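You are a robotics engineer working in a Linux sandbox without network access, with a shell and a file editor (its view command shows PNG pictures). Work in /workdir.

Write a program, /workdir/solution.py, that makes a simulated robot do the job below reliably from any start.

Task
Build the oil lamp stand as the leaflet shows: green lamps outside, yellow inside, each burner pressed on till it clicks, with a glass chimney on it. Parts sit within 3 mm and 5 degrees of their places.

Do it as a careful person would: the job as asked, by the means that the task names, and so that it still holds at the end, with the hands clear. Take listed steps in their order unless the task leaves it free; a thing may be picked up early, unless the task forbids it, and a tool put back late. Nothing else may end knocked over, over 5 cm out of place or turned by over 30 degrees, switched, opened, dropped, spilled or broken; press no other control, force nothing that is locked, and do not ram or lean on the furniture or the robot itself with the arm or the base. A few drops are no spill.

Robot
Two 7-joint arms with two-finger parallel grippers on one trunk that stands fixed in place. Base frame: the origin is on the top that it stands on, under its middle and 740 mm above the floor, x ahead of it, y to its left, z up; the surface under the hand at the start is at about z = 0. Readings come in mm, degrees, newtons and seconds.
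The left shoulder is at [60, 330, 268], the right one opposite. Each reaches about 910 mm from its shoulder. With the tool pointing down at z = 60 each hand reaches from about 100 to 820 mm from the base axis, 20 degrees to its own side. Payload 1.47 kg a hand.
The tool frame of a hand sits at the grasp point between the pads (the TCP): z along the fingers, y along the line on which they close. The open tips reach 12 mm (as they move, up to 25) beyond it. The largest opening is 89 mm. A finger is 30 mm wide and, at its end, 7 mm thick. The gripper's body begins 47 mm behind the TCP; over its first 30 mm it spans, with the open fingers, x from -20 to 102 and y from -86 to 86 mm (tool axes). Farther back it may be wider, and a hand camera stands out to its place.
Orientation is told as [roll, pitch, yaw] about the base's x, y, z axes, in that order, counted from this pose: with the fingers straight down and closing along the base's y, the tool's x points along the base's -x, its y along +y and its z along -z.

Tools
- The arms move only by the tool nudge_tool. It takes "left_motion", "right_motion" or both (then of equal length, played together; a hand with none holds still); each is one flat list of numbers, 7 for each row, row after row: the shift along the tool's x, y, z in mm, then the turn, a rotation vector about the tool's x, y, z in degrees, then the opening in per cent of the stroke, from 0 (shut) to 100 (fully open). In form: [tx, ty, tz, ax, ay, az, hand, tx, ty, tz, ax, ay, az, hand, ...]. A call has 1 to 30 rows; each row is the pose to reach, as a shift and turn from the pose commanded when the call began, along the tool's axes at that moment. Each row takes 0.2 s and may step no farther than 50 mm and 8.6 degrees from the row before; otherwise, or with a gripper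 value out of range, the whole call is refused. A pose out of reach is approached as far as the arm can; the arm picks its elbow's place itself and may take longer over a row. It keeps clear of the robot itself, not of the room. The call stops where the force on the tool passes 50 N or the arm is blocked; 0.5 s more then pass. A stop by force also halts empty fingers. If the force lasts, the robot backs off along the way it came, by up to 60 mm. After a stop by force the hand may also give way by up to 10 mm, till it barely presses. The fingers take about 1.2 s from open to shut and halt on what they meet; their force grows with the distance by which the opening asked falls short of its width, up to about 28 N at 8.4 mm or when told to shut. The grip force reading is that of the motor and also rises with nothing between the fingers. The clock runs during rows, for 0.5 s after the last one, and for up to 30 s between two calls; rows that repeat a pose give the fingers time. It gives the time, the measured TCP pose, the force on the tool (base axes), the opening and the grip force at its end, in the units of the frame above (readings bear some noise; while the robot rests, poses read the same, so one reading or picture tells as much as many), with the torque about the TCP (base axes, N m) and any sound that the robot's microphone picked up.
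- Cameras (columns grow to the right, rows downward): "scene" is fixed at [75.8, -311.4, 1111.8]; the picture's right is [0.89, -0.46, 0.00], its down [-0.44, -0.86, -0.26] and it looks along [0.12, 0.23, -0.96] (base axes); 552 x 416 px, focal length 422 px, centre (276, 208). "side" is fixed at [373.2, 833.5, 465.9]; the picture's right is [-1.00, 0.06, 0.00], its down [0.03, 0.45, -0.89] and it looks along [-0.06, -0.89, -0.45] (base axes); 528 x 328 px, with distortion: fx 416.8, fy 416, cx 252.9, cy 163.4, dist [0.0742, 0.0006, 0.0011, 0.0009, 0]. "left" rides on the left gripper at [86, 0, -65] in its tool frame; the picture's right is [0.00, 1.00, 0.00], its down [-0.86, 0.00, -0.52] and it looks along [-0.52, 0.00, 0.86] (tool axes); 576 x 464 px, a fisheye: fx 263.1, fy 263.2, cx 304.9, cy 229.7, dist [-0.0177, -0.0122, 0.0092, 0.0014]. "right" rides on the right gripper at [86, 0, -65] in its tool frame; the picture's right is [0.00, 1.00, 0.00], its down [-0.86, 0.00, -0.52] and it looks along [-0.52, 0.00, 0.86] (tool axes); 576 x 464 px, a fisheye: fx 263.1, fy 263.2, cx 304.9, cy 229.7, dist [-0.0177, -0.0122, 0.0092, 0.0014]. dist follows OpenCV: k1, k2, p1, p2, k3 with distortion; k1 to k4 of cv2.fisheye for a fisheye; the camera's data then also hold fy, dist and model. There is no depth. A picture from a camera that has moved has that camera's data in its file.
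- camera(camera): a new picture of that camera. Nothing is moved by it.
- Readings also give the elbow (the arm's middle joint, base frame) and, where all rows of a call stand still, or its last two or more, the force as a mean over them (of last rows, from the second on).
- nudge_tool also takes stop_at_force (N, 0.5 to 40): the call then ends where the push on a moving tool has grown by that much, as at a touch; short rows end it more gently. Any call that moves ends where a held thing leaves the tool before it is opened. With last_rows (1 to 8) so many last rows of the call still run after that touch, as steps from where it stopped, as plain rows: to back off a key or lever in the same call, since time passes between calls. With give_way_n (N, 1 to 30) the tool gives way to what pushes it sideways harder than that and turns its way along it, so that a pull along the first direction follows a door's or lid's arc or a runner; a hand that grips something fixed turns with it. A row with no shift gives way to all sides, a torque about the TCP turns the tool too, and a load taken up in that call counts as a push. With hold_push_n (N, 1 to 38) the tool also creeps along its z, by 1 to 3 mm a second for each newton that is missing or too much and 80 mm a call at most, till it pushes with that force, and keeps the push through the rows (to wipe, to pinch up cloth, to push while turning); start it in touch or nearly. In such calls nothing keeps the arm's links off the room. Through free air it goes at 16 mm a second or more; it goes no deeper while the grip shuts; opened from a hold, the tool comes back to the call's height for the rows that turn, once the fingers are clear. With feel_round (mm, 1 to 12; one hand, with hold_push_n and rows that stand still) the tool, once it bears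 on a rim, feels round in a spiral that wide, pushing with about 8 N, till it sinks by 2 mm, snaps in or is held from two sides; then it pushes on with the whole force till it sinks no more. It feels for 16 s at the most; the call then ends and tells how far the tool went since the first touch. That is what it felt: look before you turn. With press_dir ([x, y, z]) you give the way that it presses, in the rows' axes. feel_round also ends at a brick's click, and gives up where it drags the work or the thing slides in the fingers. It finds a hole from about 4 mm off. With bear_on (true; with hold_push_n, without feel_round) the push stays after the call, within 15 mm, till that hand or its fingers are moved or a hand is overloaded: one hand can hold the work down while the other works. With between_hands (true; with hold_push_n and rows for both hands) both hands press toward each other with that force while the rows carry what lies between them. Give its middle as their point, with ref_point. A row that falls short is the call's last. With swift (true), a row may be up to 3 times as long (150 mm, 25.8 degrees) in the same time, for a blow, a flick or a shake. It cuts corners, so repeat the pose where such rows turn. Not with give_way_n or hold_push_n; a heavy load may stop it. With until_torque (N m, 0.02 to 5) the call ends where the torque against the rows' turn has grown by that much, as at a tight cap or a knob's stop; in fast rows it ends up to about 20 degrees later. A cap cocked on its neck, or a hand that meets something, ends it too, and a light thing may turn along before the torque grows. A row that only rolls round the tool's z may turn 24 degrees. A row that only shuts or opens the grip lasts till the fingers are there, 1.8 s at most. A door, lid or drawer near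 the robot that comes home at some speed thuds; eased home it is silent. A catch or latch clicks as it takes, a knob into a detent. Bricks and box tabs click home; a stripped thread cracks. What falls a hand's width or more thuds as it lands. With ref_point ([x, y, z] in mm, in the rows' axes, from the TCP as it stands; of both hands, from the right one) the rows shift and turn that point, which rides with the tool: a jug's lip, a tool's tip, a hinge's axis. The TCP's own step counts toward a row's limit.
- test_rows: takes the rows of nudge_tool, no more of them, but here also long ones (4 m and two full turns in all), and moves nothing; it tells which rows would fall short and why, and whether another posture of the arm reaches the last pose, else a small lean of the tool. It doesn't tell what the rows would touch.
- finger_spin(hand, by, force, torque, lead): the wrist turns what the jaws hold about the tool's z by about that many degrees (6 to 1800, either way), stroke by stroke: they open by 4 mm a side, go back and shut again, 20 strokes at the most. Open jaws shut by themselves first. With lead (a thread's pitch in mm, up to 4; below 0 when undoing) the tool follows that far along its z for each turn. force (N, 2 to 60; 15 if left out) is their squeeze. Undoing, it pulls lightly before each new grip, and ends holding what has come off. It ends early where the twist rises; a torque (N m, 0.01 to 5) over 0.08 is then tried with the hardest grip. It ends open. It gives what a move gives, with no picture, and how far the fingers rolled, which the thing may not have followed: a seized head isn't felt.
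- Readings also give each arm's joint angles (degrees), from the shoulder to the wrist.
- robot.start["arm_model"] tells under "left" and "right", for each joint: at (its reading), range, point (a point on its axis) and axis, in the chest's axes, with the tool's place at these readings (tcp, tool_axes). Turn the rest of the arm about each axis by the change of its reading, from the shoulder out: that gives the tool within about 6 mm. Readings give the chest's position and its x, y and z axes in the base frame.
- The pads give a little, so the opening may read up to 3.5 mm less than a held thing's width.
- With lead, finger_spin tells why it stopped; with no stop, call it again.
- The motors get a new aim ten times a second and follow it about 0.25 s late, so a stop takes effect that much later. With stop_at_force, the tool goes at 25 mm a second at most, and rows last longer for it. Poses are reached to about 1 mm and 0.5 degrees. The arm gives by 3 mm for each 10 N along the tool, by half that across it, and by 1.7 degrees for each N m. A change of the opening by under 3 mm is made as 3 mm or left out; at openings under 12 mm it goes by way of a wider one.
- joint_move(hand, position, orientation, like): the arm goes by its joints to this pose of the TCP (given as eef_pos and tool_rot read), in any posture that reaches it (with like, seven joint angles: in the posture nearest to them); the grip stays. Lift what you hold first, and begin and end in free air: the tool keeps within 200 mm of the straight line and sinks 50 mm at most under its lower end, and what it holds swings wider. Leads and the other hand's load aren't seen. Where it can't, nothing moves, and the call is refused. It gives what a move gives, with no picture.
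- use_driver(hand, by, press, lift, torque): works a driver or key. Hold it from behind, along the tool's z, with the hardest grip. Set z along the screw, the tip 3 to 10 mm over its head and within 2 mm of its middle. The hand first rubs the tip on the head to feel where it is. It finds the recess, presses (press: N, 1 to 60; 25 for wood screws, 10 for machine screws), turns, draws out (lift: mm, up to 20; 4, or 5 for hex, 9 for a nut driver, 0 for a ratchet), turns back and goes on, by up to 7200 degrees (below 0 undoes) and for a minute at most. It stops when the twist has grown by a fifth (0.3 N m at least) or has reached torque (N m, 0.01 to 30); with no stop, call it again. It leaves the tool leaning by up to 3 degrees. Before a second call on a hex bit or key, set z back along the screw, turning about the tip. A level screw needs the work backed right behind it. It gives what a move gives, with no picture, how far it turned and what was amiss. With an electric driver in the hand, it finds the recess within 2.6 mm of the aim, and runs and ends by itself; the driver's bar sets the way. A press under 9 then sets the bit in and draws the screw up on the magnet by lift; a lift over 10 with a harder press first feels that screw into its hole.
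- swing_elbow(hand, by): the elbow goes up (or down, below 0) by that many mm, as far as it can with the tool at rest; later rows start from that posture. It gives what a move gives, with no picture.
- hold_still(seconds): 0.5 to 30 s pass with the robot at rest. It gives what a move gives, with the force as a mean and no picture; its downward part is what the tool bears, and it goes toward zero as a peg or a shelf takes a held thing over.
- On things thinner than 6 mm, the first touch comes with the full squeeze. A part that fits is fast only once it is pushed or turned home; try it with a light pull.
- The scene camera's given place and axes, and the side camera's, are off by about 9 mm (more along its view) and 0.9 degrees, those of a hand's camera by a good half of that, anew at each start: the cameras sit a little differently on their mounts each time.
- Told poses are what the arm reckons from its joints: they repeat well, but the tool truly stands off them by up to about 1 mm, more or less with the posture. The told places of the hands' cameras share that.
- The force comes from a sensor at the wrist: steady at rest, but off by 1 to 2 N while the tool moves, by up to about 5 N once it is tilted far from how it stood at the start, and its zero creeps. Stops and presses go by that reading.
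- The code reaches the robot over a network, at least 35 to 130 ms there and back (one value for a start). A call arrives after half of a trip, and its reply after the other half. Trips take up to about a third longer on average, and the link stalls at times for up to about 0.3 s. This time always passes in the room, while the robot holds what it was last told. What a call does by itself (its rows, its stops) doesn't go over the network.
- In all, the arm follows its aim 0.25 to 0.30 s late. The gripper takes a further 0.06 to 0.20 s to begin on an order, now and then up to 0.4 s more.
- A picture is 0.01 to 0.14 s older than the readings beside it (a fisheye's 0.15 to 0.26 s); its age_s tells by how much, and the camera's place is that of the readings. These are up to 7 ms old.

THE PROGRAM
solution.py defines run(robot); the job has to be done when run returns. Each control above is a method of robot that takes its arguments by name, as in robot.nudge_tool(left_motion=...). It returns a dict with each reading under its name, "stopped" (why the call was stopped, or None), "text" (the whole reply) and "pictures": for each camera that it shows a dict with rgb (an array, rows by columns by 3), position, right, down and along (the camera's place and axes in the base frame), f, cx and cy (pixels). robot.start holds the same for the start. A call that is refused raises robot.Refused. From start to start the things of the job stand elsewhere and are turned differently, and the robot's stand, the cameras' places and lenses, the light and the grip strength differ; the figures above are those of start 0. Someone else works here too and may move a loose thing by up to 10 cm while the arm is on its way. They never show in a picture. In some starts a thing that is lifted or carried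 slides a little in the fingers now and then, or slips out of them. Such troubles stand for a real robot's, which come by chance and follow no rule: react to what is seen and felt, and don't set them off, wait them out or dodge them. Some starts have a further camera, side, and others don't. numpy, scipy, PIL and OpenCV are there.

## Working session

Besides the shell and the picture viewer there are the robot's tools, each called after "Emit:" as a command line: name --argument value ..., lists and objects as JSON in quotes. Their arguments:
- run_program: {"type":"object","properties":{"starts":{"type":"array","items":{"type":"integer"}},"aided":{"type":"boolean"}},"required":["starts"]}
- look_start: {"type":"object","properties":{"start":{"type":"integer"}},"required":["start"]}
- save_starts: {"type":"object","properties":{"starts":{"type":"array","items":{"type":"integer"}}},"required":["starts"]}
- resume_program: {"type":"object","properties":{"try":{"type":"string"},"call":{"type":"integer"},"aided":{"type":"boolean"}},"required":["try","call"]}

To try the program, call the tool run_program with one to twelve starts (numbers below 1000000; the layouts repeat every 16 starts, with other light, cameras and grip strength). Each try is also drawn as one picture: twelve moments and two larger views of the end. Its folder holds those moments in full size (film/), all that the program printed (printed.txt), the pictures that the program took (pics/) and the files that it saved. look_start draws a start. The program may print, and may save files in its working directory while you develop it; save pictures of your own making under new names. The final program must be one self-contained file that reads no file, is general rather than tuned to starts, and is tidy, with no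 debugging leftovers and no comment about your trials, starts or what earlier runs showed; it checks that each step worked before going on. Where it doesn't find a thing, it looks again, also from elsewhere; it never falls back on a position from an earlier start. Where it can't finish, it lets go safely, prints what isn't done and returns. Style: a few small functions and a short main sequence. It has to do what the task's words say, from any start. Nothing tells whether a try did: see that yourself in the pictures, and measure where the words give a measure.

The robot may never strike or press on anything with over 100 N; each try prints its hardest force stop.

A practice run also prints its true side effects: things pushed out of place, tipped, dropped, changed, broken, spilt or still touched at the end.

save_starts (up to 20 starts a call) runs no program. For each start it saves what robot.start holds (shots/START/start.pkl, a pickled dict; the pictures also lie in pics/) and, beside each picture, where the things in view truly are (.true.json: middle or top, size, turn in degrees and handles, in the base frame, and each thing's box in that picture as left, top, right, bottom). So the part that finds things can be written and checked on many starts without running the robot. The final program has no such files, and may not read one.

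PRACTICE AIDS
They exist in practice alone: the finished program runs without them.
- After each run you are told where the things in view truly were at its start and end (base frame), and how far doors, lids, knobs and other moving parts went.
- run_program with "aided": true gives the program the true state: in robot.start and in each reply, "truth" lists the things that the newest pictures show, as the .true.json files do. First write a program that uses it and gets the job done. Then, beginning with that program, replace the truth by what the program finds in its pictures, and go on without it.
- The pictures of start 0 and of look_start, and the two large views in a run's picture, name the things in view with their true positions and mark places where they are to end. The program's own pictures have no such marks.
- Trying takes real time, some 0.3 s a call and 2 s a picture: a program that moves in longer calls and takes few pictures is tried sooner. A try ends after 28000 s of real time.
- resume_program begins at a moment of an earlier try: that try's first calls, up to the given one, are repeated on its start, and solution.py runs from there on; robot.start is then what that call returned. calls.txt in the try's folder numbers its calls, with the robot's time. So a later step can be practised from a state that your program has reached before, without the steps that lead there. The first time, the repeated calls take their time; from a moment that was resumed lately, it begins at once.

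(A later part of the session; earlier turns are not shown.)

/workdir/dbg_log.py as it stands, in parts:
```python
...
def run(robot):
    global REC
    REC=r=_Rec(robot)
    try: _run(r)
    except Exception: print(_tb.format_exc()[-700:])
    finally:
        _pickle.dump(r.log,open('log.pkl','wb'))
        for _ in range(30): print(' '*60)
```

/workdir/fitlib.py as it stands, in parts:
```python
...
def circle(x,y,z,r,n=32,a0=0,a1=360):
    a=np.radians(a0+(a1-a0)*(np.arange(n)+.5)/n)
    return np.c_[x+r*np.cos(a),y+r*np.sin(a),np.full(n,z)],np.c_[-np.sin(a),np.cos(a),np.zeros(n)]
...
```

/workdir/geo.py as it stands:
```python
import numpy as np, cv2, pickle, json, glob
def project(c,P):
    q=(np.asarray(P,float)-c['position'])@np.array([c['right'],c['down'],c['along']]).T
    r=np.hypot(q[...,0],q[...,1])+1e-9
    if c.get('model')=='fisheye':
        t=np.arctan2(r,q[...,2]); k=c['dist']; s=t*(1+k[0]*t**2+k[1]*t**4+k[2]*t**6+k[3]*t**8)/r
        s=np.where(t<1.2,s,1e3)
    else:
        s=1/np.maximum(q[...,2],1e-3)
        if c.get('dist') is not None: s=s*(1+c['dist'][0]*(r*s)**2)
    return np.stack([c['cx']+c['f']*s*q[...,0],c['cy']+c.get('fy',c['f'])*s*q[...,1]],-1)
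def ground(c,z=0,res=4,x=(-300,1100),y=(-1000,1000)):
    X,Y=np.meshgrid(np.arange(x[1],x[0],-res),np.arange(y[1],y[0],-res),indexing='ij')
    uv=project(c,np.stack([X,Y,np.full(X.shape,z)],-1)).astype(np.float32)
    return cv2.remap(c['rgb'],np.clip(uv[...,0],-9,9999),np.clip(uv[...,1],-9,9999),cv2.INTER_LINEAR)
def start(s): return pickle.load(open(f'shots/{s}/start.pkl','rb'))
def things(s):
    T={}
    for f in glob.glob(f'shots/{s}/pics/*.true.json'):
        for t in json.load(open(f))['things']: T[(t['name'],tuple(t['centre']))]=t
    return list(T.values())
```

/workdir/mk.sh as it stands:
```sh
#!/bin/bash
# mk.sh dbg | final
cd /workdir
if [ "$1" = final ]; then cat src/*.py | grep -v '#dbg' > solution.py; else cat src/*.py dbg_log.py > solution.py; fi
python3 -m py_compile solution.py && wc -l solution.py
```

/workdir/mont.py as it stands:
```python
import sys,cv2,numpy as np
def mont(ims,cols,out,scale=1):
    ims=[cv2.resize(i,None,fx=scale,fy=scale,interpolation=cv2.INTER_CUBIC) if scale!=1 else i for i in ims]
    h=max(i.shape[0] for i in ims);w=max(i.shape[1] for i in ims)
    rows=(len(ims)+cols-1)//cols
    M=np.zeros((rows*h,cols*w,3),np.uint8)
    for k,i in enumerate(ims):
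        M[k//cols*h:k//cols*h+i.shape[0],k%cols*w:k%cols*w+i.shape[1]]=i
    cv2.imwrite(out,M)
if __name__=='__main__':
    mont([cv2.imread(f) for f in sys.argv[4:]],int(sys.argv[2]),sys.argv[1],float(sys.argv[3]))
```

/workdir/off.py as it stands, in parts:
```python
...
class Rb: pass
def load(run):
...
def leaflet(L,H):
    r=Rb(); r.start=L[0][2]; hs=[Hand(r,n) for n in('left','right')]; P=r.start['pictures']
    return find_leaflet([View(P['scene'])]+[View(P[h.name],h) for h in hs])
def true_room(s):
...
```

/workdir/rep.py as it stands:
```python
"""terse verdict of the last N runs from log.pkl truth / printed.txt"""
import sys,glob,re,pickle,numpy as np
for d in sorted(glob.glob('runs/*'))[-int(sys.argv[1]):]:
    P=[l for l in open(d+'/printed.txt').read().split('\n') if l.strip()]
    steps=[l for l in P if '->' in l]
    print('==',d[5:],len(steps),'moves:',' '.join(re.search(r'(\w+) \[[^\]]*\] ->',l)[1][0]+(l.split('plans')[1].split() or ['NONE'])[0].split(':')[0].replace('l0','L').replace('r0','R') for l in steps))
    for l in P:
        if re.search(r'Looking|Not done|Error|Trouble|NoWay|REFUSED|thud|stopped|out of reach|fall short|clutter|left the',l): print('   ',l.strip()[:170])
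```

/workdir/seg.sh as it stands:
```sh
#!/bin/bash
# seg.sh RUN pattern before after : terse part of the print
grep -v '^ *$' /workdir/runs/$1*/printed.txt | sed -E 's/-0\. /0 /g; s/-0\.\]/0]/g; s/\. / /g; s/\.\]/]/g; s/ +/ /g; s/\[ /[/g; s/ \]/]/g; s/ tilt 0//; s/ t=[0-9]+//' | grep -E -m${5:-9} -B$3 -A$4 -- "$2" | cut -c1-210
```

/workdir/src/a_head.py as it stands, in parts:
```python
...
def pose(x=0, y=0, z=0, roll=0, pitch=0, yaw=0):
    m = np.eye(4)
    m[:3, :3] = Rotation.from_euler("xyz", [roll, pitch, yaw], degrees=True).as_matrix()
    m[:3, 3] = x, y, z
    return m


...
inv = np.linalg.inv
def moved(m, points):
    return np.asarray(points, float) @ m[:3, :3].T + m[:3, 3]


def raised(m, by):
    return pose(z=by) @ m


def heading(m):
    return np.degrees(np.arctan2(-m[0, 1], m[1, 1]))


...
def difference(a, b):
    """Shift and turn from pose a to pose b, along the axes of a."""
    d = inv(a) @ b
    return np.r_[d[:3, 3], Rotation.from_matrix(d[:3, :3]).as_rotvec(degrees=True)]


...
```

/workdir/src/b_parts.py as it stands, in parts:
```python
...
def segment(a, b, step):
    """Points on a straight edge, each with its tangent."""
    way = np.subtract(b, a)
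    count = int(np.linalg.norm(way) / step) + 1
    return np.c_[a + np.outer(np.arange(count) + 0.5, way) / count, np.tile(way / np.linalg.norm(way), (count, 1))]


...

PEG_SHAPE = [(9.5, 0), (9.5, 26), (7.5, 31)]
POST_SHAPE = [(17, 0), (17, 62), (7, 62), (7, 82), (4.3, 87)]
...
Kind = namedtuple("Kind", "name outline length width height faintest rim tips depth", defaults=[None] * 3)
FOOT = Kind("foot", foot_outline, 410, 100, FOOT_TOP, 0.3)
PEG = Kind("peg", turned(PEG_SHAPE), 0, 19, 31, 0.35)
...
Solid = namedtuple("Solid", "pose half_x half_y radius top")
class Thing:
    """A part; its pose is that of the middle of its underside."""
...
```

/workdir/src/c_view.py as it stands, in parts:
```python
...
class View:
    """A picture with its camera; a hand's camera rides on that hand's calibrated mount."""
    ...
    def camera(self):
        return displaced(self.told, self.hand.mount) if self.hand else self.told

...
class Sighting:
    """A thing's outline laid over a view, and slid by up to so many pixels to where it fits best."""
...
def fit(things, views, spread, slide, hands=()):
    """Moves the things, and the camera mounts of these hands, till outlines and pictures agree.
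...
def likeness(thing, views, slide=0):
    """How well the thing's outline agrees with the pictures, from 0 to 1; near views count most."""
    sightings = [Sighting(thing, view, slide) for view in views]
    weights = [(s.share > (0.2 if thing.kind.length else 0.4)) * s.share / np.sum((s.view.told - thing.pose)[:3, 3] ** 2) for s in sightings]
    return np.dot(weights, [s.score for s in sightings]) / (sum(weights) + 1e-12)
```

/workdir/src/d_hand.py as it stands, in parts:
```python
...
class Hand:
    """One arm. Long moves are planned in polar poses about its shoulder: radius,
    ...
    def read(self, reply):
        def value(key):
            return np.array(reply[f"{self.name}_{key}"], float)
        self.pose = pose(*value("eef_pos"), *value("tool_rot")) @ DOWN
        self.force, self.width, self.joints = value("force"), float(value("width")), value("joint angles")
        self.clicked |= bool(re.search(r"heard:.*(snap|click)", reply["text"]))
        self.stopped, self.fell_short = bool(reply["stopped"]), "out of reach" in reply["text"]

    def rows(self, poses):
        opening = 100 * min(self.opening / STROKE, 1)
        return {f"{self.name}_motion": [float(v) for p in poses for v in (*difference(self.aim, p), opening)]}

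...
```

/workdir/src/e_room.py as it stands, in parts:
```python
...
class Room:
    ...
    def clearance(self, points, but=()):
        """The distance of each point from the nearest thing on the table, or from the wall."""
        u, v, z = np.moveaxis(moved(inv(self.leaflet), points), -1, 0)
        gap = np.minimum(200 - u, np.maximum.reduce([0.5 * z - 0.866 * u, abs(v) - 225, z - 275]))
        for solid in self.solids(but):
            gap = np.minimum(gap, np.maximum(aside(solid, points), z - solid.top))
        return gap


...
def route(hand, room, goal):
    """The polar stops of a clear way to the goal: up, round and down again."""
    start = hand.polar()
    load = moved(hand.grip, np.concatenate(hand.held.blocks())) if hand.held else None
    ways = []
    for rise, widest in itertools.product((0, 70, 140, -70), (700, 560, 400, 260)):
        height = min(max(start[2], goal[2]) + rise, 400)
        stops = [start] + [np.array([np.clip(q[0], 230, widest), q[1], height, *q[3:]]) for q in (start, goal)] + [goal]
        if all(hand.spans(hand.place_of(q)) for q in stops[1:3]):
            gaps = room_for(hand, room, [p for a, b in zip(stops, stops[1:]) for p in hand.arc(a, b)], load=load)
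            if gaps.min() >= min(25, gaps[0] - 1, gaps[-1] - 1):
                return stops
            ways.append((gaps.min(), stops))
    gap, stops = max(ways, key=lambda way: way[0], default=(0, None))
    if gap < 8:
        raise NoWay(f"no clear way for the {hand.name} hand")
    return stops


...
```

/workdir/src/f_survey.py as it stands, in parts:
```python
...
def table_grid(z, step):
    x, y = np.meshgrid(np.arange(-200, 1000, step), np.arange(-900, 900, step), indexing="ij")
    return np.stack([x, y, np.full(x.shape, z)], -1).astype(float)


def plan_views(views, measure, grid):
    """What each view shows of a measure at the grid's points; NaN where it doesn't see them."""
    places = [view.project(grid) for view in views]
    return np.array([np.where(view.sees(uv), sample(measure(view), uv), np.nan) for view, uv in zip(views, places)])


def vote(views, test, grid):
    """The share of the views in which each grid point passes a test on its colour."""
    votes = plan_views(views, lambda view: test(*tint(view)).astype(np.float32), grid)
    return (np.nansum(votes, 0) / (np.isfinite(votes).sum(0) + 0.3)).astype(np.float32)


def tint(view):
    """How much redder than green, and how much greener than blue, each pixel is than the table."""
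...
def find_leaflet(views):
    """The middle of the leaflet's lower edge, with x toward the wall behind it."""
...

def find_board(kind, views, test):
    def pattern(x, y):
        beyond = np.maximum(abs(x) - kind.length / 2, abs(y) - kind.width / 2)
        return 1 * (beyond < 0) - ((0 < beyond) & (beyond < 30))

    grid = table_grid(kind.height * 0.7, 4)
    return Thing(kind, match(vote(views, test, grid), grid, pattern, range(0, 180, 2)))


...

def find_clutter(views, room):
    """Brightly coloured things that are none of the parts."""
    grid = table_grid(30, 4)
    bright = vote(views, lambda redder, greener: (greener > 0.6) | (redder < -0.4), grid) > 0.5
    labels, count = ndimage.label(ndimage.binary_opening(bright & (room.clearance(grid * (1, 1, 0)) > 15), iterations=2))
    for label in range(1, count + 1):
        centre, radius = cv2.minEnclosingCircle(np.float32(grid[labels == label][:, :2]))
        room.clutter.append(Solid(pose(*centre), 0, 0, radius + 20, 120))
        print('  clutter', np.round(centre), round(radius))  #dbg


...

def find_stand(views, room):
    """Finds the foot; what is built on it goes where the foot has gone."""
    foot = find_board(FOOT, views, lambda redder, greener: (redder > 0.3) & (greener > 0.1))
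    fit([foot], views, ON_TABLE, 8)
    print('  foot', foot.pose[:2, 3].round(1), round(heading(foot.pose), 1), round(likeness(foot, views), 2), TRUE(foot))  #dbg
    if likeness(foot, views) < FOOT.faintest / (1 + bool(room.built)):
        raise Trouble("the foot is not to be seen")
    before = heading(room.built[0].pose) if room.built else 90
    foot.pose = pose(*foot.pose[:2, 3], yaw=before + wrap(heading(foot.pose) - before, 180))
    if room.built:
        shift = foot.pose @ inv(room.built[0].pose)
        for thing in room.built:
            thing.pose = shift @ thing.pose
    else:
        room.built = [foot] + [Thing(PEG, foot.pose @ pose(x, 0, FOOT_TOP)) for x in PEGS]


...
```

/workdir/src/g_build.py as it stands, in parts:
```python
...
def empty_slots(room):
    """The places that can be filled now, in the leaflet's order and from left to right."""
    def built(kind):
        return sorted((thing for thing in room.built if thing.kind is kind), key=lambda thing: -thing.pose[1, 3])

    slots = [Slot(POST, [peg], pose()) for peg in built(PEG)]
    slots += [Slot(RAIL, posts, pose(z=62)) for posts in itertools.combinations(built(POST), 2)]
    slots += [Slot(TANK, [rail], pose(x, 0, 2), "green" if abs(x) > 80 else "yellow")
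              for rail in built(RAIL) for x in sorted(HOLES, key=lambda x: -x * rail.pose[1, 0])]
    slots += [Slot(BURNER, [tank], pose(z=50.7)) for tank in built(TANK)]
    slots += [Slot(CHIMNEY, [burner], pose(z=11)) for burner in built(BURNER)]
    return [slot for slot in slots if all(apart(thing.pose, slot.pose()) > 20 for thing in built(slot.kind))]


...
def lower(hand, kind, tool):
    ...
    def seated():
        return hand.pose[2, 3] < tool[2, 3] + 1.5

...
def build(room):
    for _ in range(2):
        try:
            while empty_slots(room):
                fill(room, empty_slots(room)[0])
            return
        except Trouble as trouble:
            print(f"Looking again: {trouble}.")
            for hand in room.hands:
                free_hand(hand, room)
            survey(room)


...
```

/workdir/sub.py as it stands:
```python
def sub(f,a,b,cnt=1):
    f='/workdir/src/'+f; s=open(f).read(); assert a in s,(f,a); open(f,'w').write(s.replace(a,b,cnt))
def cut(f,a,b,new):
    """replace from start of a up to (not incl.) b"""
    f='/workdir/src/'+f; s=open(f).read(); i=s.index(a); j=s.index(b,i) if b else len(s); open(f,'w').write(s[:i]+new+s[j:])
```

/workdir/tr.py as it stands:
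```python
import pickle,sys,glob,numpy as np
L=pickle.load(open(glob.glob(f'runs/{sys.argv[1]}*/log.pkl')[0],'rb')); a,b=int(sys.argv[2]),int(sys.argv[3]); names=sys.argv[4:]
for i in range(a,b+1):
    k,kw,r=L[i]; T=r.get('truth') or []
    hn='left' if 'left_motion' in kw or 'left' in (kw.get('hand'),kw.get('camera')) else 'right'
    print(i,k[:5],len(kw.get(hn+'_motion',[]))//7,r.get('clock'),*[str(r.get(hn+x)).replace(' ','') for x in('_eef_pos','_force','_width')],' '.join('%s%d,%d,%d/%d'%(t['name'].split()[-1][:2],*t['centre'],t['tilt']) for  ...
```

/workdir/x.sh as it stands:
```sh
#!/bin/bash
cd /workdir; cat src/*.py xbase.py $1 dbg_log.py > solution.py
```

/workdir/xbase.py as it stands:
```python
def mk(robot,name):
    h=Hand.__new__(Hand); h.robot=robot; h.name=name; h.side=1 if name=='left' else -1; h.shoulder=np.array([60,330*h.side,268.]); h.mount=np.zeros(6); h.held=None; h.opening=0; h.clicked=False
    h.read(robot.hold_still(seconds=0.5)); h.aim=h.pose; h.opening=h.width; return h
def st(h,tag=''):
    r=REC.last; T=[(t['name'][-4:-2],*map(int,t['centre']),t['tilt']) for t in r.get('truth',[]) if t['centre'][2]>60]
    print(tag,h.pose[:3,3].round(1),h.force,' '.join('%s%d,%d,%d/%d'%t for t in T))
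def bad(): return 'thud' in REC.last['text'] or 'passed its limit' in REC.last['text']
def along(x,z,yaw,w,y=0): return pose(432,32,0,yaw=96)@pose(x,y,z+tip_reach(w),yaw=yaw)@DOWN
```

View /workdir/v/a.png

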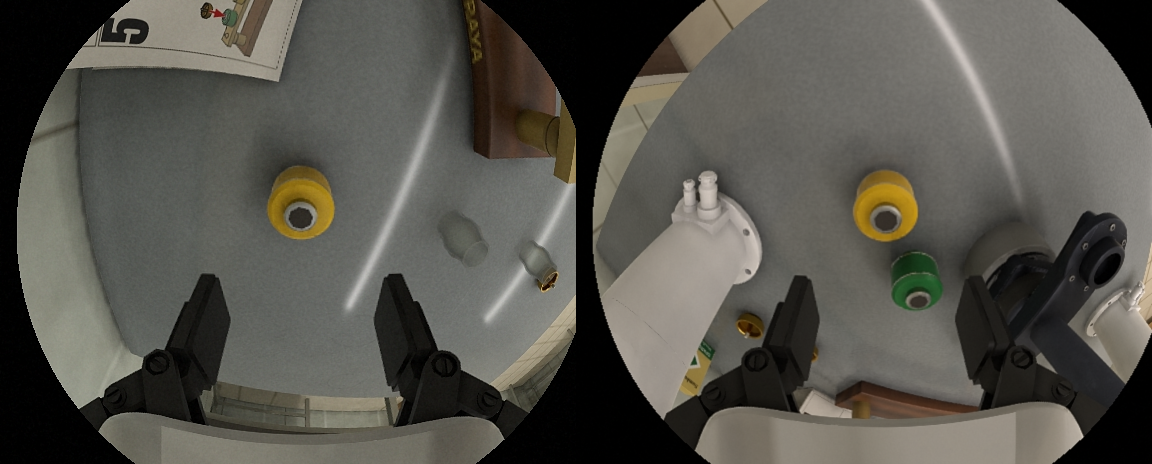

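```bash
cd /workdir && cat > t13.py <<'EOF'
from off import *
from scipy.optimize import minimize
def kind(hw,L,lean,z0=0):
    top=np.array([L*np.sin(np.radians(lean)),0,z0+L*np.cos(np.radians(lean))]); c=[np.array([0,hw,z0]),np.array([0,-hw,z0]),top-(0,hw,0),top+(0,hw,0)]
    E=np.concatenate([segment(c[k],c[(k+1)%4],12) for k in range(4)])
    return Kind('leaflet',lambda eye:E,2*hw,0,0,0)
ims=[]
for run in ('027_start20','027_start19','018_start17'):
    L,H,V=load(run); V=[v for v in V if v.i<76]
    P=open(glob.glob(f'runs/{run}*/printed.txt')[0]).read()
    for h,m in zip(H,re.findall(r'mount \[([^\]]*)\]',P)): h.mount=np.array(m.split(),float)
    a=leaflet(L,H); b=find_leaflet(V); print(run,a[:2,3],heading(a).round(),b[:2,3],heading(b).round())
    best=[]
    for hw in (200,210,220):
      for lean in (15,22,30):
        t=Thing(kind(hw,297,lean),b.copy())
        for s in (12,4): fit([t],V,(30,30,0,0,0,5),s)
        best.append((round(likeness(t,V),2),hw,lean,t))
    best.sort(key=lambda x:-x[0]); print([x[:3] for x in best[:4]],best[0][3].pose[:2,3].round(),heading(best[0][3].pose).round(1))
    t=best[0][3]; v=max(V,key=lambda v:Sighting(t,v).share); im=v.picture['rgb'][...,::-1].copy()
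    for p in Sighting(t,v).uv: cv2.circle(im,tuple(np.round(p).astype(int)),1,(0,0,255),-1)
    ims.append(im[:,60:540])
cv2.imwrite('v/a.png',np.hstack(ims))
EOF
python3 t13.py
```

```text
027_start20 [560. -12.] -42.0 [   0. -804.] -42.0
[(np.float64(0.24), 210, 30), (np.float64(0.22), 200, 30), (np.float64(0.13), 200, 15), (np.float64(0.12), 220, 15)] [  11. -810.] -35.1
027_start19 [ 608. -300.] -0.0 [ 600. -300.] -0.0
[(np.float64(0.78), 210, 30), (np.float64(0.65), 200, 30), (np.float64(0.64), 220, 30), (np.float64(0.63), 210, 22)] [ 597. -268.] 0.5
018_start17 [600.  20.] -0.0 [592.  -4.] -0.0
[(np.float64(0.8), 210, 30), (np.float64(0.69), 210, 22), (np.float64(0.68), 200, 30), (np.float64(0.66), 200, 22)] [585.  18.] 2.3
```

View /workdir/v/a.png

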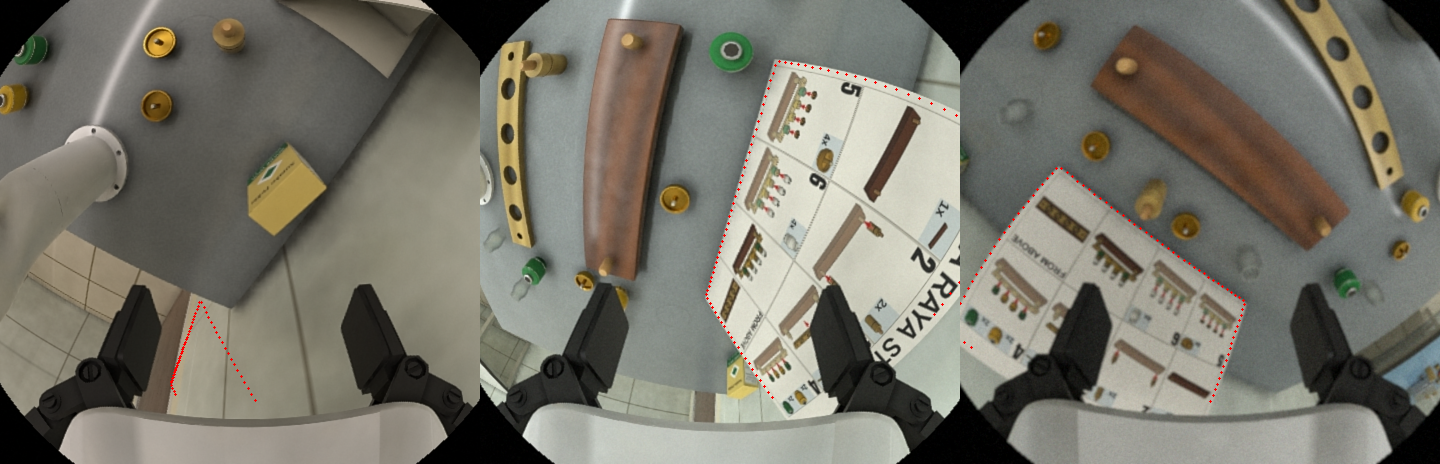

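```bash
cd /workdir && python3 - <<'EOF'
from sub import *
sub('b_parts.py','''PEG_SHAPE =''','''def leaflet_outline(_):
    """An A3 sheet that leans back by 30 degrees."""
    corners = np.array([(0, 210, 0), (0, -210, 0), (148.5, -210, 257), (148.5, 210, 257), (0, 210, 0)])
    return np.concatenate([segment(a, b, 12) for a, b in zip(corners, corners[1:])])


PEG_SHAPE =''')
sub('b_parts.py','''FOOT = Kind''','''LEAFLET = Kind("leaflet", leaflet_outline, 420, 0, 257, 0.4)
FOOT = Kind''')
sub('e_room.py','''abs(v) - 225, z - 275]))''','''abs(v) - 215, z - 265]))''')
sub('e_room.py','''(0, 70, 140, -70), (700, 560, 400, 260)):''','''(0, 70, 140, -70), (700, 560, 400, 260, 200)):''')
sub('e_room.py','''[np.clip(q[0], 230, widest), q[1]''','''[min(max(q[0], 230), widest), q[1]''')
sub('f_survey.py','''def find_board(''','''def refine_leaflet(views, room):
    sheet = Thing(LEAFLET, room.leaflet)
    for slide in (16, 4):
        fit([sheet], views, (30, 30, 0, 0, 0, 5), slide)
    print('  leaflet', difference(room.leaflet, sheet.pose).round(), round(likeness(sheet, views), 2), end='')  #dbg
    if likeness(sheet, views) > LEAFLET.faintest:
        room.leaflet = sheet.pose


def find_board(''')
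sub('f_survey.py','''    find_stand(views, room)
''','''    refine_leaflet(views, room)
    find_stand(views, room)
''')
sub('g_build.py','pose(z=50.7)','pose(z=52.3)')
sub('g_build.py','tool[2, 3] + 1.5','tool[2, 3] + 2')
sub('g_build.py','for _ in range(2):','for _ in range(4):')
EOF
cat >> off.py <<'EOF'
def survey_views(run,hi=76):
    L=pickle.load(open(glob.glob(f'runs/{run}*/log.pkl')[0],'rb')); r=Rb(); r.start=L[0][2]
    H={n:Hand(r,n) for n in('left','right')}; V=[]
    P=open(glob.glob(f'runs/{run}*/printed.txt')[0]).read()
    for h,m in zip(H.values(),re.findall(r'mount \[([^\]]*)\]',P)): h.mount=np.array(m.split(),float)
    for i,l in enumerate(L[:hi]):
        if 'left_eef_pos' in l[2]:
            for h in H.values(): h.read(l[2])
        if l[0]=='camera' and l[1]['camera'] in H:
            n=l[1]['camera']; v=View(l[2]['pictures'][n],H[n]); v.i=i; V.append(v)
    return L,list(H.values()),V
EOF
cat > t13.py <<'EOF'
from off import *
ims=[]
for run in ('027_start20','027_start19','018_start17','018_start7'):
    L,H,V=survey_views(run); room=true_room(int(run.split('start')[1])%16); room.hands=H; room.leaflet=leaflet(L,H)
    refine_leaflet(V,room)
    grid=table_grid(30,4)
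    img=np.nanmedian(np.stack([plan_views(V,lambda v:v.smooth[...,k].copy(),grid) for k in range(3)],-1),0)
    g=np.nanmedian(plan_views(V,lambda v:tint(v)[1],grid),0); r=np.nanmedian(plan_views(V,lambda v:tint(v)[0],grid),0)
    for t in (0.25,0.35,0.45):
        bright = vote(V, lambda redder, greener: (greener > t) | (redder < -0.3), grid) > 0.5
        labels, count = ndimage.label(ndimage.binary_opening(bright & (room.clearance(grid * (1, 1, 0)) > 15), iterations=2)); o=[]
        for label in range(1, count + 1):
            c, radius = cv2.minEnclosingCircle(np.float32(grid[labels == label][:, :2])); o.append((*moved(inv(room.leaflet),(*c,0))[:2].round().astype(int).tolist(),round(radius)))
        print('\n',t,o,end='')
    print(); ims.append(np.nan_to_num(img)[::-1,::-1,::-1].astype(np.uint8))
cv2.imwrite('v/a.png',np.vstack([np.hstack(ims[:2]),np.hstack(ims[2:])]))
EOF
python3 t13.py 2>&1 | grep -v -i -E 'warn|nanmedian'
```

```text
  leaflet [ -6. -29.   0.  -0.  -0.  -3.] 0.75
 0.25 [(120, -438, 62), (172, -474, 24)]
 0.35 [(110, -448, 20), (169, -474, 16), (125, -418, 40)]
 0.45 [(104, -443, 8), (171, -475, 10), (128, -413, 28)]
  leaflet [-11.  31.   0.  -0.   0.   1.] 0.7
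 0.25 [(123, -406, 56), (158, -535, 55), (175, -603, 10)]
 0.35 [(124, -388, 21), (143, -439, 10), (162, -524, 26), (167, -581, 8)]
 0.45 []
  leaflet [-15.  -2.   0.  -0.  -0.   2.] 0.78
 0.25 [(114, -443, 44), (132, -492, 8), (153, -449, 21), (169, -523, 19)]
 0.35 [(86, -430, 8), (105, -459, 22), (122, -422, 20), (155, -449, 18), (172, -524, 14)]
 0.45 [(107, -465, 10), (119, -417, 10), (174, -526, 8)]
  leaflet [-12.  -1.   0.  -0.  -0.  -2.] 0.8
 0.25 [(144, -516, 51)]
 0.35 [(149, -507, 29)]
 0.45 [(159, -497, 8)]
```

View /workdir/v/a.png

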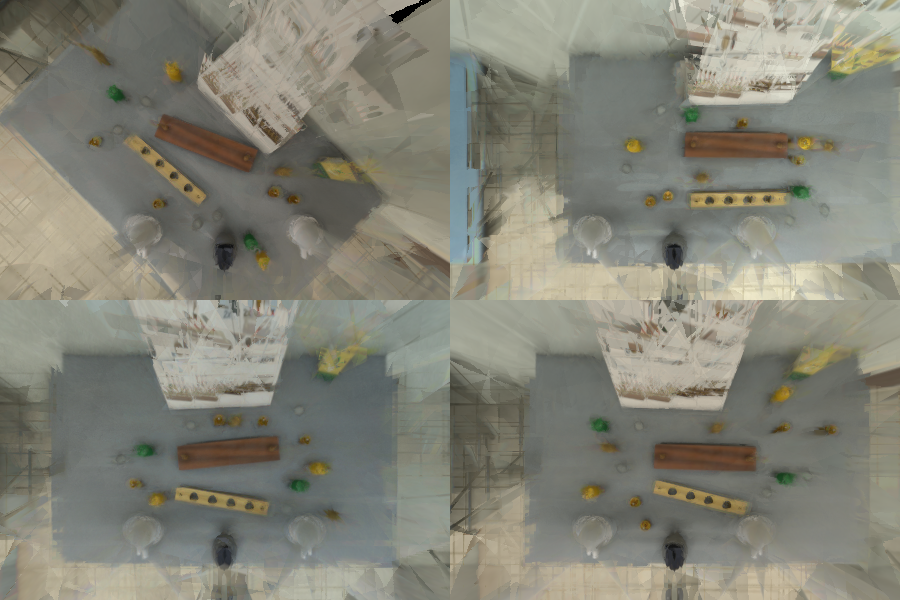

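```bash
cd /workdir && python3 - <<'EOF'
from sub import *
sub('f_survey.py','(greener > 0.6) | (redder < -0.4)','(greener > 0.25) | (redder < -0.3)')
sub('f_survey.py','''        room.clutter.append(Solid(pose(*centre), 0, 0, radius + 20, 120))
        print('  clutter', np.round(centre), round(radius))  #dbg
''','''        if 15 < radius < 90:
            room.clutter.append(Solid(pose(*centre), 0, 0, radius + 10, 120))
            print('cl', np.round(centre), round(radius), end='')  #dbg
''')
sub('f_survey.py','''    find_clutter(views, room)
''','''    find_clutter(views, room)
    print()  #dbg
''')
s=open('dbg_log.py').read().replace("for _ in range(30): print(' '*60)","for _ in range(30): print(' '*90)"); open('dbg_log.py','w').write(s)
EOF
sed -i 's/|clutter|left the/|left the/' rep.py; ./mk.sh dbg
```

```text
1071 solution.py
```

Emit:
run_program --starts '[19,20,21,22]' --aided true

```text
start 19: the program ran to its end; ended at 1139 s after 805 calls; force stops 0; side effects: none; picture: runs/028_start19/film.png
truly, at the start (base frame, mm): stand foot middle [417.0, -248.0, 30.0], turned -91.0 degrees; bamboo post middle [285.0, -110.0, 44.0], turned -117.0 degrees; bamboo post middle [411.0, -617.0, 44.0], turned 17.0 degrees; bamboo rail middle [192.0, -264.0, 8.0], turned -89.0 degrees; lamp tank middle [228.0, -509.0, 29.0], turned -117.0 degrees; lamp chimney middle [115.0, -462.0, 28.0], turned 149.0 degrees; lamp tank middle [413.0, 163.0, 29.0], turned -88.0 degrees; lamp chimney middle [559.0, 54.0, 28.0], turned 123.0 degrees; lamp tank middle [425.0, -523.0, 29.0], turned 102.0 degrees; lamp chimney middle [324.0, 191.0, 28.0], turned -7.0 degrees; lamp tank middle [536.0, -69.0, 29.0], turned -158.0 degrees; lamp chimney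 middle [155.0, -601.0, 28.0], turned 83.0 degrees; wick burner middle [208.0, 27.0, 17.0], turned -67.0 degrees; wick burner middle [351.0, -506.0, 17.0], turned -121.0 degrees; wick burner middle [185.0, 100.0, 17.0], turned 107.0 degrees; wick burner middle [511.0, -282.0, 17.0], turned 88.0 degrees
truly, at the end (base frame, mm): stand foot middle [417.0, -248.0, 30.0], turned -91.0 degrees; bamboo post middle [419.0, -76.0, 72.0], turned -132.0 degrees; bamboo post middle [415.0, -420.0, 72.0], turned 31.0 degrees; bamboo rail middle [418.0, -249.0, 98.0], turned -91.0 degrees; lamp tank middle [556.0, -367.0, 29.0], turned -64.0 degrees; lamp chimney middle [115.0, -462.0, 28.0], turned 149.0 degrees; lamp tank middle [418.0, -209.0, 121.0], turned -123.0 degrees; lamp chimney middle [559.0, 54.0, 28.0], turned 123.0 degrees; lamp tank middle [417.0, -287.0, 121.0], turned -145.0 degrees; lamp chimney middle [324.0, 191.0, 28.0], turned -7.0 degrees; lamp tank middle [419.0, -132.0, 121.0], turned 151.0 degrees; lamp chimney middle [155.0, -601.0, 28.0], turned 83.0 degrees; wick burner middle [418.0, -209.0, 160.0], turned -117.0 degrees; wick burner middle [353.0, -505.0, 17.0], turned -105.0 degrees; wick burner middle [419.0, -132.0, 160.0], turned 84.0 degrees; wick burner middle [417.0, -287.0, 160.0], turned 162.0 degrees

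start 20: the program ran to its end; ended at 558 s after 384 calls; force stops 0; side effects: pelita tank2 is still touched; picture: runs/028_start20/film.png
truly, at the start (base frame, mm): stand foot middle [426.0, 74.0, 30.0], turned 69.0 degrees; bamboo post middle [771.0, 498.0, 44.0], turned 89.0 degrees; bamboo post middle [312.0, -233.0, 44.0], turned 20.0 degrees; bamboo rail middle [319.0, 239.0, 8.0], turned -131.0 degrees; lamp tank middle [29.0, -104.0, 29.0], turned -165.0 degrees; lamp chimney middle [103.0, 107.0, 28.0], turned -113.0 degrees; lamp tank middle [708.0, 202.0, 29.0], turned 21.0 degrees; lamp chimney middle [592.0, 314.0, 28.0], turned -161.0 degrees; lamp tank middle [-42.0, -154.0, 29.0], turned 46.0 degrees; lamp chimney middle [479.0, 426.0, 28.0], turned 34.0 degrees; lamp tank middle [623.0, 436.0, 29.0], turned 147.0 degrees; lamp chimney middle [134.0, 29.0, 28.0], turned -13.0 degrees; wick burner middle [430.0, 517.0, 17.0], turned 21.0 degrees; wick burner middle [226.0, -204.0, 17.0], turned -31.0 degrees; wick burner middle [178.0, 274.0, 17.0], turned 101.0 degrees; wick burner middle [196.0, -288.0, 17.0], turned -54.0 degrees
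truly, at the end (base frame, mm): stand foot middle [426.0, 74.0, 30.0], turned 69.0 degrees; bamboo post middle [488.0, 234.0, 72.0], turned 59.0 degrees; bamboo post middle [365.0, -87.0, 72.0], turned 50.0 degrees; bamboo rail middle [426.0, 74.0, 98.0], turned -111.0 degrees; lamp tank middle [29.0, -104.0, 29.0], turned -165.0 degrees; lamp chimney middle [103.0, 107.0, 28.0], turned -113.0 degrees; lamp tank middle [440.0, 111.0, 121.0], turned 37.0 degrees; lamp chimney middle [592.0, 314.0, 28.0], turned -161.0 degrees; lamp tank middle [-5.0, -217.0, 238.0], turned 45.0 degrees; lamp chimney middle [479.0, 426.0, 28.0], turned 34.0 degrees; lamp tank middle [468.0, 184.0, 121.0], turned 101.0 degrees; lamp chimney middle [134.0, 29.0, 28.0], turned -13.0 degrees; wick burner middle [430.0, 517.0, 17.0], turned 21.0 degrees; wick burner middle [226.0, -204.0, 17.0], turned -31.0 degrees; wick burner middle [178.0, 274.0, 17.0], turned 101.0 degrees; wick burner middle [196.0, -288.0, 17.0], turned -54.0 degrees

start 21: the program ran to its end; ended at 650 s after 467 calls; force stops 0; side effects: pelita burner0 is still touched; picture: runs/028_start21/film.png
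truly, at the start (base frame, mm): stand foot middle [396.0, -57.0, 30.0], turned -92.0 degrees; bamboo post middle [109.0, 243.0, 44.0], turned -53.0 degrees; bamboo post middle [511.0, -159.0, 44.0], turned 75.0 degrees; bamboo rail middle [178.0, -15.0, 8.0], turned -101.0 degrees; lamp tank middle [419.0, -500.0, 29.0], turned 19.0 degrees; lamp chimney middle [252.0, -506.0, 28.0], turned 89.0 degrees; lamp tank middle [371.0, 479.0, 29.0], turned -100.0 degrees; lamp chimney middle [526.0, -41.0, 28.0], turned -143.0 degrees; lamp tank middle [175.0, -274.0, 29.0], turned -6.0 degrees; lamp chimney middle [191.0, 301.0, 28.0], turned 92.0 degrees; lamp tank middle [484.0, 429.0, 29.0], turned 65.0 degrees; lamp chimney middle [407.0, -375.0, 28.0], turned -152.0 degrees; wick burner middle [474.0, 279.0, 17.0], turned -33.0 degrees; wick burner middle [565.0, -434.0, 17.0], turned -159.0 degrees; wick burner middle [256.0, 386.0, 17.0], turned -156.0 degrees; wick burner middle [502.0, -247.0, 17.0], turned -165.0 degrees
truly, at the end (base frame, mm): stand foot middle [397.0, -57.0, 30.0], turned -92.0 degrees; bamboo post middle [403.0, 115.0, 72.0], turned -84.0 degrees; bamboo post middle [390.0, -228.0, 72.0], turned 75.0 degrees; bamboo rail middle [396.0, -58.0, 98.0], turned -92.0 degrees; lamp tank middle [392.0, -175.0, 121.0], turned 63.0 degrees; lamp chimney middle [252.0, -506.0, 28.0], turned 89.0 degrees; lamp tank middle [399.0, -19.0, 121.0], turned -160.0 degrees; lamp chimney middle [526.0, -41.0, 28.0], turned -143.0 degrees; lamp tank middle [394.0, -97.0, 121.0], turned -133.0 degrees; lamp chimney middle [191.0, 301.0, 28.0], turned 92.0 degrees; lamp tank middle [400.0, 60.0, 121.0], turned 33.0 degrees; lamp chimney middle [407.0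, -375.0, 28.0], turned -152.0 degrees; wick burner middle [498.0, 352.0, 72.0], turned -55.0 degrees; wick burner middle [565.0, -434.0, 17.0], turned -159.0 degrees; wick burner middle [400.0, 60.0, 160.0], turned 173.0 degrees; wick burner middle [502.0, -247.0, 17.0], turned -165.0 degrees

start 22: the program ran to its end; ended at 819 s after 588 calls; force stops 0; side effects: none; picture: runs/028_start22/film.png
truly, at the start (base frame, mm): stand foot middle [327.0, -17.0, 30.0], turned 90.0 degrees; bamboo post middle [476.0, 151.0, 44.0], turned 173.0 degrees; bamboo post middle [440.0, -458.0, 44.0], turned 175.0 degrees; bamboo rail middle [205.0, 2.0, 8.0], turned -91.0 degrees; lamp tank middle [121.0, -76.0, 29.0], turned 16.0 degrees; lamp chimney middle [190.0, -250.0, 28.0], turned -44.0 degrees; lamp tank middle [79.0, 68.0, 29.0], turned 162.0 degrees; lamp chimney middle [566.0, 321.0, 28.0], turned -71.0 degrees; lamp tank middle [457.0, -125.0, 29.0], turned 174.0 degrees; lamp chimney middle [349.0, 334.0, 28.0], turned -139.0 degrees; lamp tank middle [-10.0, 213.0, 29.0], turned -130.0 degrees; lamp chimney middle [341.0, -330.0, 28.0], turned -158.0 degrees; wick burner middle [469.0, 15.0, 17.0], turned -62.0 degrees; wick burner middle [470.0, -280.0, 17.0], turned 86.0 degrees; wick burner middle [270.0, 355.0, 17.0], turned -158.0 degrees; wick burner middle [294.0, -488.0, 17.0], turned 106.0 degrees
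truly, at the end (base frame, mm): stand foot middle [327.0, -17.0, 30.0], turned 90.0 degrees; bamboo post middle [327.0, 155.0, 72.0], turned 157.0 degrees; bamboo post middle [328.0, -189.0, 72.0], turned -124.0 degrees; bamboo rail middle [328.0, -18.0, 98.0], turned -90.0 degrees; lamp tank middle [327.0, 100.0, 121.0], turned -59.0 degrees; lamp chimney middle [190.0, -250.0, 28.0], turned -44.0 degrees; lamp tank middle [328.0, 21.0, 121.0], turned -153.0 degrees; lamp chimney middle [566.0, 321.0, 28.0], turned -71.0 degrees; lamp tank middle [328.0, -57.0, 121.0], turned -126.0 degrees; lamp chimney middle [349.0, 334.0, 28.0], turned -139.0 degrees; lamp tank middle [-10.0, 213.0, 29.0], turned -130.0 degrees; lamp chimney middle [341.0, -330.0, 28.0], turned -158.0 degrees; wick burner middle [469.0, 15.0, 17.0], turned -62.0 degrees; wick burner middle [470.0, -280.0, 17.0], turned 86.0 degrees; wick burner middle [270.0, 355.0, 17.0], turned -158.0 degrees; wick burner middle [294.0, -488.0, 17.0], turned 106.0 degrees
```

```bash
cd /workdir && python3 rep.py 4
```

```text
== 028_start19 14 moves: pR pR rr-15 tR tR tR tR bR bR bR bR bR bR bR
    Looking again: the burner is not in the right hand.
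    [471] nudge_tool ['heard: thud, thud']
    [472] nudge_tool ['heard: thud']
    Looking again: the tank is not where it was.
    Looking again: the tank is not where it was.
    Looking again: the tank is not where it was.
== 028_start20 7 moves: pl15 pR rL tL tL tR tr15
    Looking again: the tank is not in the right hand.
    [360] right hand would fall short: row 4 (row 4: joint 4, 7 at its end (1 is at the shoulder); short by 11.0 mm and 0.0 degrees; another posture of the arm reaches the la
    [364] right hand would fall short: row 2, 3, 4 (row 2: the arm would meet the robot's body; short by 14.0 mm and 0.0 degrees; no clear posture reaches the last pose from 
    [368] right hand would fall short: row 2, 3, 4 (row 2: the arm would meet the robot's body; short by 4.0 mm and 0.0 degrees; no clear posture reaches the last pose from h
    Looking again: the right hand can't get there.
    raise NoWay(f"the {hand.name} hand can't get there")
    <run_path>.NoWay: the right hand can't get there
== 028_start21 10 moves: pl-30 pR rR tL tL tr-15 tR bL bL bL
    [355] nudge_tool ['stopped in row 5 (left hand): the held thing left the tool; the commanded pose is now the measured one']
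    [370] nudge_tool ['stopped in row 6 (left hand): the held thing left the tool; the commanded pose is now the measured one']
    Looking again: the left hand was held up on its way.
    Looking again: the burner is not where it was.
    raise Trouble(f"the {thing.kind.name} is not where it was")
    <run_path>.Trouble: the burner is not where it was
== 028_start22 7 moves: pL pR rR tL tR tR tR
    Looking again: something is in the way of the tank.
    REFUSED joint_move it found no way there; nothing moved
    [308] nudge_tool ['right hand out of reach, approached as far as the arm can: row 8 (row 8: the arm would meet the other arm; short by 14.0 mm and 1.0 degrees)']
    Looking again: no tank can be brought to its place.
    Looking again: no tank can be brought to its place.
    Looking again: no tank can be brought to its place.
```

```bash
cd /workdir && python3 tr.py 028_start19 466 473 tank rail burner | cut -c1-200; ./seg.sh 028_start19 'thud, thud' 9 1 1; echo; ./seg.sh 028_start21 'row 6' 5 12;  python3 tr.py 028_start21 368 371 burner all| cut -c1-200; echo; ./seg.sh 028_start22 'something is in' 3 7
```

```text
466 test_ 4 None None None None ra418,-248,98/0 ta417,-365,121/0 ta419,-210,121/0 ta418,-287,121/0 ta420,-131,121/0 bu419,-210,160/0 bu420,-131,160/0 bu408,-325,218/0
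467 hold_ 0 678.6 [408.0,-324.6,230.6] [0.1,0.0,-0.2] 43.3 ra418,-248,98/0 ta417,-365,121/0 ta419,-210,121/0 ta418,-287,121/0 ta420,-131,121/0 bu419,-210,160/0 bu420,-131,160/0 bu408,-325,218/0
468 camer 0 None None None None ra418,-248,98/0 ta417,-365,121/0 ta419,-210,121/0 ta418,-287,121/0 ta420,-131,121/0 bu419,-210,160/0 bu420,-131,160/0 bu408,-325,218/0
469 nudge 3 680.1 [418.7,-284.9,231.2] [-0.1,-0.1,-0.4] 43.3 ra418,-248,98/0 ta417,-365,121/0 ta419,-210,121/0 ta418,-287,121/0 ta420,-131,121/0 bu419,-210,160/0 bu420,-131,160/0 bu419,-286,219/3
470 nudge 5 681.9 [418.9,-285.7,185.4] [0.2,0.0,-0.5] 43.3 ra418,-248,98/0 ta417,-365,121/0 ta419,-210,121/0 ta418,-287,121/0 ta420,-131,121/0 bu419,-210,160/0 bu420,-131,160/0 bu419,-287,173/3
471 nudge 8 684.1 [418.6,-285.8,174.4] [0.1,-0.3,-0.1] 43.3 ra418,-249,98/0 ta418,-209,121/0 ta418,-287,121/0 ta419,-132,121/0 bu418,-209,160/0 bu419,-132,160/0 bu419,-287,162/3
472 nudge 1 685.4 [418.6,-285.8,174.5] [0.2,-0.1,0.1] 53.2 ra418,-249,98/0 ta418,-209,121/0 ta418,-287,121/0 ta419,-132,121/0 bu418,-209,160/0 bu419,-132,160/0 bu418,-287,161/0
473 nudge 3 686.6 [418.9,-285.7,209.4] [0.3,0.0,0.3] 53.2 ra418,-249,98/0 ta418,-209,121/0 ta418,-287,121/0 ta419,-132,121/0 bu418,-209,160/0 bu419,-132,160/0 bu418,-287,161/0
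 [-3.9 -1.5 -14.4] [-1.8 0.2 -3.1] [-4.4 2.2 20.4]
 see burner [-0.1 0.3 -0.4 0.2 0.4 0] 0.59 err[0.1 1.5 0.4] [451]
burner [511 -282] -> [418 -287 144] [451] plans r0:7 r15:24
 see burner [-0.2 -0.4 0 0 0 0] 0.77 err[-0.3 0 -0.5] [457]
 grip 43.3 [0.2 0 0.3] [460]
 see burner [0.2 0.4 0.4 0 -1.2 0] 0.65 err[-0.1 -0.2 -0.1] [462]
 see burner [0.3 0.3 -1 0 1.6 0] 0.66 err[0.1 -0.6 -0.7] [468]
 slid [0.1 0 -1.4 0 2.8 0]
 see tank [0.4 0.2 0 0 0 0] 0.73 err[0.3 0.1 0] [468]
 [471] nudge_tool ['heard: thud, thud']
 touch [-0.5 0 0.1 0.3 0.2 -0.2] [0.1 -0.3 -0.1] [471]

 see burner [-0.7 0.8 -2.6 -0.1 0 0] 0.66 err[1.2 0.7 -1.8] [358]
burner [474 278] -> [400 -17 144] [358] plans l0:6 l15:11
 see burner [0.9 1.9 0 0 0 0] 0.73 err[0.6 1.1 -0.5] [364]
 grip 42.3 [0 0.1 0.9] [367]
 see burner [0.3 0 -0.9 0 1.7 0] 0.63 err[0.7 2 -1.4] [369]
 [370] nudge_tool ['stopped in row 6 (left hand): the held thing left the tool; the commanded pose is now the measured one']
Looking again: the left hand was held up on its way.
 leaflet [0 0 0 0 0 0] 0.78 foot [397.3 -60.4] 87.8 0.23 err[0.3 -3.4 -0.5]
bu 565 -434 0.64, bu 502 -248 0.51, bu 508 316 0.47, ch 253 -507 0.46, ch 407 -376 0.43, ch 526 -41 0.38, ch 191 300 0.33, cl [718 -470] 42cl [766 -474] 15
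burner [508 316] -> [400 -20 144] [449] plans l0:6 l15:11
 see burner [0 2.3 0 0 0 0] 0.34 err[1 4.1 1.5] tilt 144 [456]
 grip 43.7 [-0.2 0.2 0.8] [459]
 see burner [-0.5 1.1 -0.3 0 0.2 0] 0.13 err[-0.4 3.6 1.2] tilt 144 [461]
Looking again: the burner is not where it was.
 see burner [-0.2 1.2 -0.3 0 0 0] 0.14 err[-1.1 3.9 1.9] tilt 144 [467]
^^^^^^^^^^^^^^^^^^^^^^^^^^^^^^^^^^^^^^^^^^^^^^^^^^^^^^^^^^^^^^^^^^^^^^^
 File "solution.py", line 969, in put
 tool = aim_at(hand, room, slot, arrive(hand, room, puts(hand, room, thing, slot, lean)))
368 hold_ 0 517.6 [175.3,-528.5,340.1] [-0.3,0.1,0.3] 58.5 bu474,279,17/0 bu565,-434,17/0 bu400,60,160/0 bu502,-247,17/0
369 camer 0 None None None None bu474,279,17/0 bu565,-434,17/0 bu400,60,160/0 bu502,-247,17/0
370 nudge 7 519.4 [474.6,280.7,134.6] [-0.3,0.2,0.5] 14.0 bu507,313,15/145 bu565,-434,17/0 bu400,60,160/0 bu502,-247,17/0
371 nudge 1 520.6 [474.5,280.7,134.6] [-0.2,-0.1,0.5] 24.1 bu507,314,15/144 bu565,-434,17/0 bu400,60,160/0 bu502,-247,17/0

 see rail [0 0.4 0.1 0.2 -0.1 0.2] 0.92 err[-0.3 -0.2 0.1] [188]
tank [121 -77] -> [327 99 92] [188] plans l0:6 r0:7
 see tank [0.1 0.8 0 0 0 0] 0.77 err[0.4 0.1 0] [199]
Looking again: something is in the way of the tank.
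 leaflet [0 0 0 0 0 0] 0.69 foot [327.8 -17.3] 90.2 0.27 err[0.8 -0.3 -0.5]
tay 458 -126 0.77, tay 80 67 0.69, tag 103 -125 0.62, bu 469 15 0.62, bu 470 -280 0.61, bu 294 -488 0.59, bu 270 355 0.59, ch 566 322 0.35, ch 350 334 0.34, ch 342 -330 0.30, ch -4 214 0.25, cl [670 -420] 40cl 
tank [103 -125] -> [328 99 92] [281] plans r0:6 r15:11
 see tank [0.5 0.3 0 0 0 0] 0.69 err[0.3 0 0] [289]
 grip 47.6 [0 0 0.5] [292]
 see tank [-0.6 0.4 1 0 -0.3 0] 0.57 err[-0.3 -0.4 1] [294]
 see tank [-0.2 0.4 0.9 0 -0.7 0] 0.66 err[0.5 -0.5 0] [300]
```

```bash
cd /workdir && cat > ex10.py <<'EOF'
def go(h,ps):
    h.read(h.robot.nudge_tool(**h.rows(ps))); h.aim=ps[-1]
def run(robot):
    h=mk(robot,'left'); robot.camera(camera='scene'); up=h.aim; rng=np.random.default_rng(1); n=0
    for name,off,tilt in (('clean',0.0,0),('off',1.0,0),('tilt',0.3,3),('both',1.5,3)):
        for k in range(15):
            T={t['name']:np.array(t['centre']) for t in REC.last['truth'] if t['centre'][1]>130 and t['centre'][2]>110}
            a=rng.uniform(0,6.28); base=pose(*(T['lamp tank']-T['wick burner'])[:2]*0.5*(k>0))@up if off==0 else up
            if off==0: up=base
            p=pose(off*np.cos(a),off*np.sin(a))@base@pose(z=12)@pose(pitch=tilt*rng.choice([-1,1]))@pose(z=-12)
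            go(h,[p]+[raised(p,-z) for z in np.arange(1.5,9.2,1.5)]+[raised(p,-9)]); f=h.force
            if bad(): st(h,'BAD down %s %d'%(name,k)); return
            go(h,[raised(p,-4),p,up,up])
            if bad(): st(h,'BAD up %s %d'%(name,k)); return
        print(name,f,end='; ')
    st(h,'end')
EOF
./x.sh ex10.py
```

```text
(no output)
```

Emit:
resume_program --try "027_start18" --call 326 --aided true

```text
start 18: the program ran to its end; ended at 713 s after 122 calls; force stops 0; side effects: none; picture: runs/029_start18/film.png
truly, at the start (base frame, mm): stand foot middle [431.0, 32.0, 30.0], turned -84.0 degrees; bamboo post middle [547.0, 433.0, 44.0], turned -10.0 degrees; bamboo post middle [279.0, -121.0, 44.0], turned -63.0 degrees; bamboo rail middle [294.0, 127.0, 8.0], turned -91.0 degrees; lamp tank middle [514.0, -316.0, 29.0], turned -111.0 degrees; lamp chimney middle [494.0, -221.0, 28.0], turned -84.0 degrees; lamp tank middle [470.0, 293.0, 29.0], turned 141.0 degrees; lamp chimney middle [211.0, 380.0, 28.0], turned 91.0 degrees; lamp tank middle [176.0, -24.0, 29.0], turned -24.0 degrees; lamp chimney middle [122.0, 170.0, 28.0], turned -67.0 degrees; lamp tank middle [389.0, 600.0, 29.0], turned 157.0 degrees; lamp chimney middle [86.0, -224.0, 28.0], turned 108.0 degrees; wick burner middle [474.0, 489.0, 17.0], turned -154.0 degrees; wick burner middle [175.0, -404.0, 17.0], turned -90.0 degrees; wick burner middle [345.0, 441.0, 17.0], turned -158.0 degrees; wick burner middle [99.0, -121.0, 17.0], turned 43.0 degrees
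truly, at the end (base frame, mm): stand foot middle [431.0, 32.0, 30.0], turned -84.0 degrees; bamboo post middle [412.0, 204.0, 72.0], turned -40.0 degrees; bamboo post middle [449.0, -139.0, 72.0], turned -78.0 degrees; bamboo rail middle [431.0, 32.0, 98.0], turned -84.0 degrees; lamp tank middle [443.0, -84.0, 121.0], turned -97.0 degrees; lamp chimney middle [494.0, -221.0, 28.0], turned -84.0 degrees; lamp tank middle [428.0, 72.0, 121.0], turned -8.0 degrees; lamp chimney middle [211.0, 380.0, 28.0], turned 91.0 degrees; lamp tank middle [435.0, -6.0, 121.0], turned -40.0 degrees; lamp chimney middle [122.0, 170.0, 28.0], turned -67.0 degrees; lamp tank middle [418.0, 149.0, 121.0], turned 99.0 degrees; lamp chimney middle [86.0, -224.0, 28.0], turned 108.0 degrees; wick burner middle [418.0, 149.0, 161.0], turned 165.0 degrees; wick burner middle [175.0, -404.0, 17.0], turned -90.0 degrees; wick burner middle [345.0, 441.0, 17.0], turned -158.0 degrees; wick burner middle [99.0, -121.0, 17.0], turned 43.0 degrees
```

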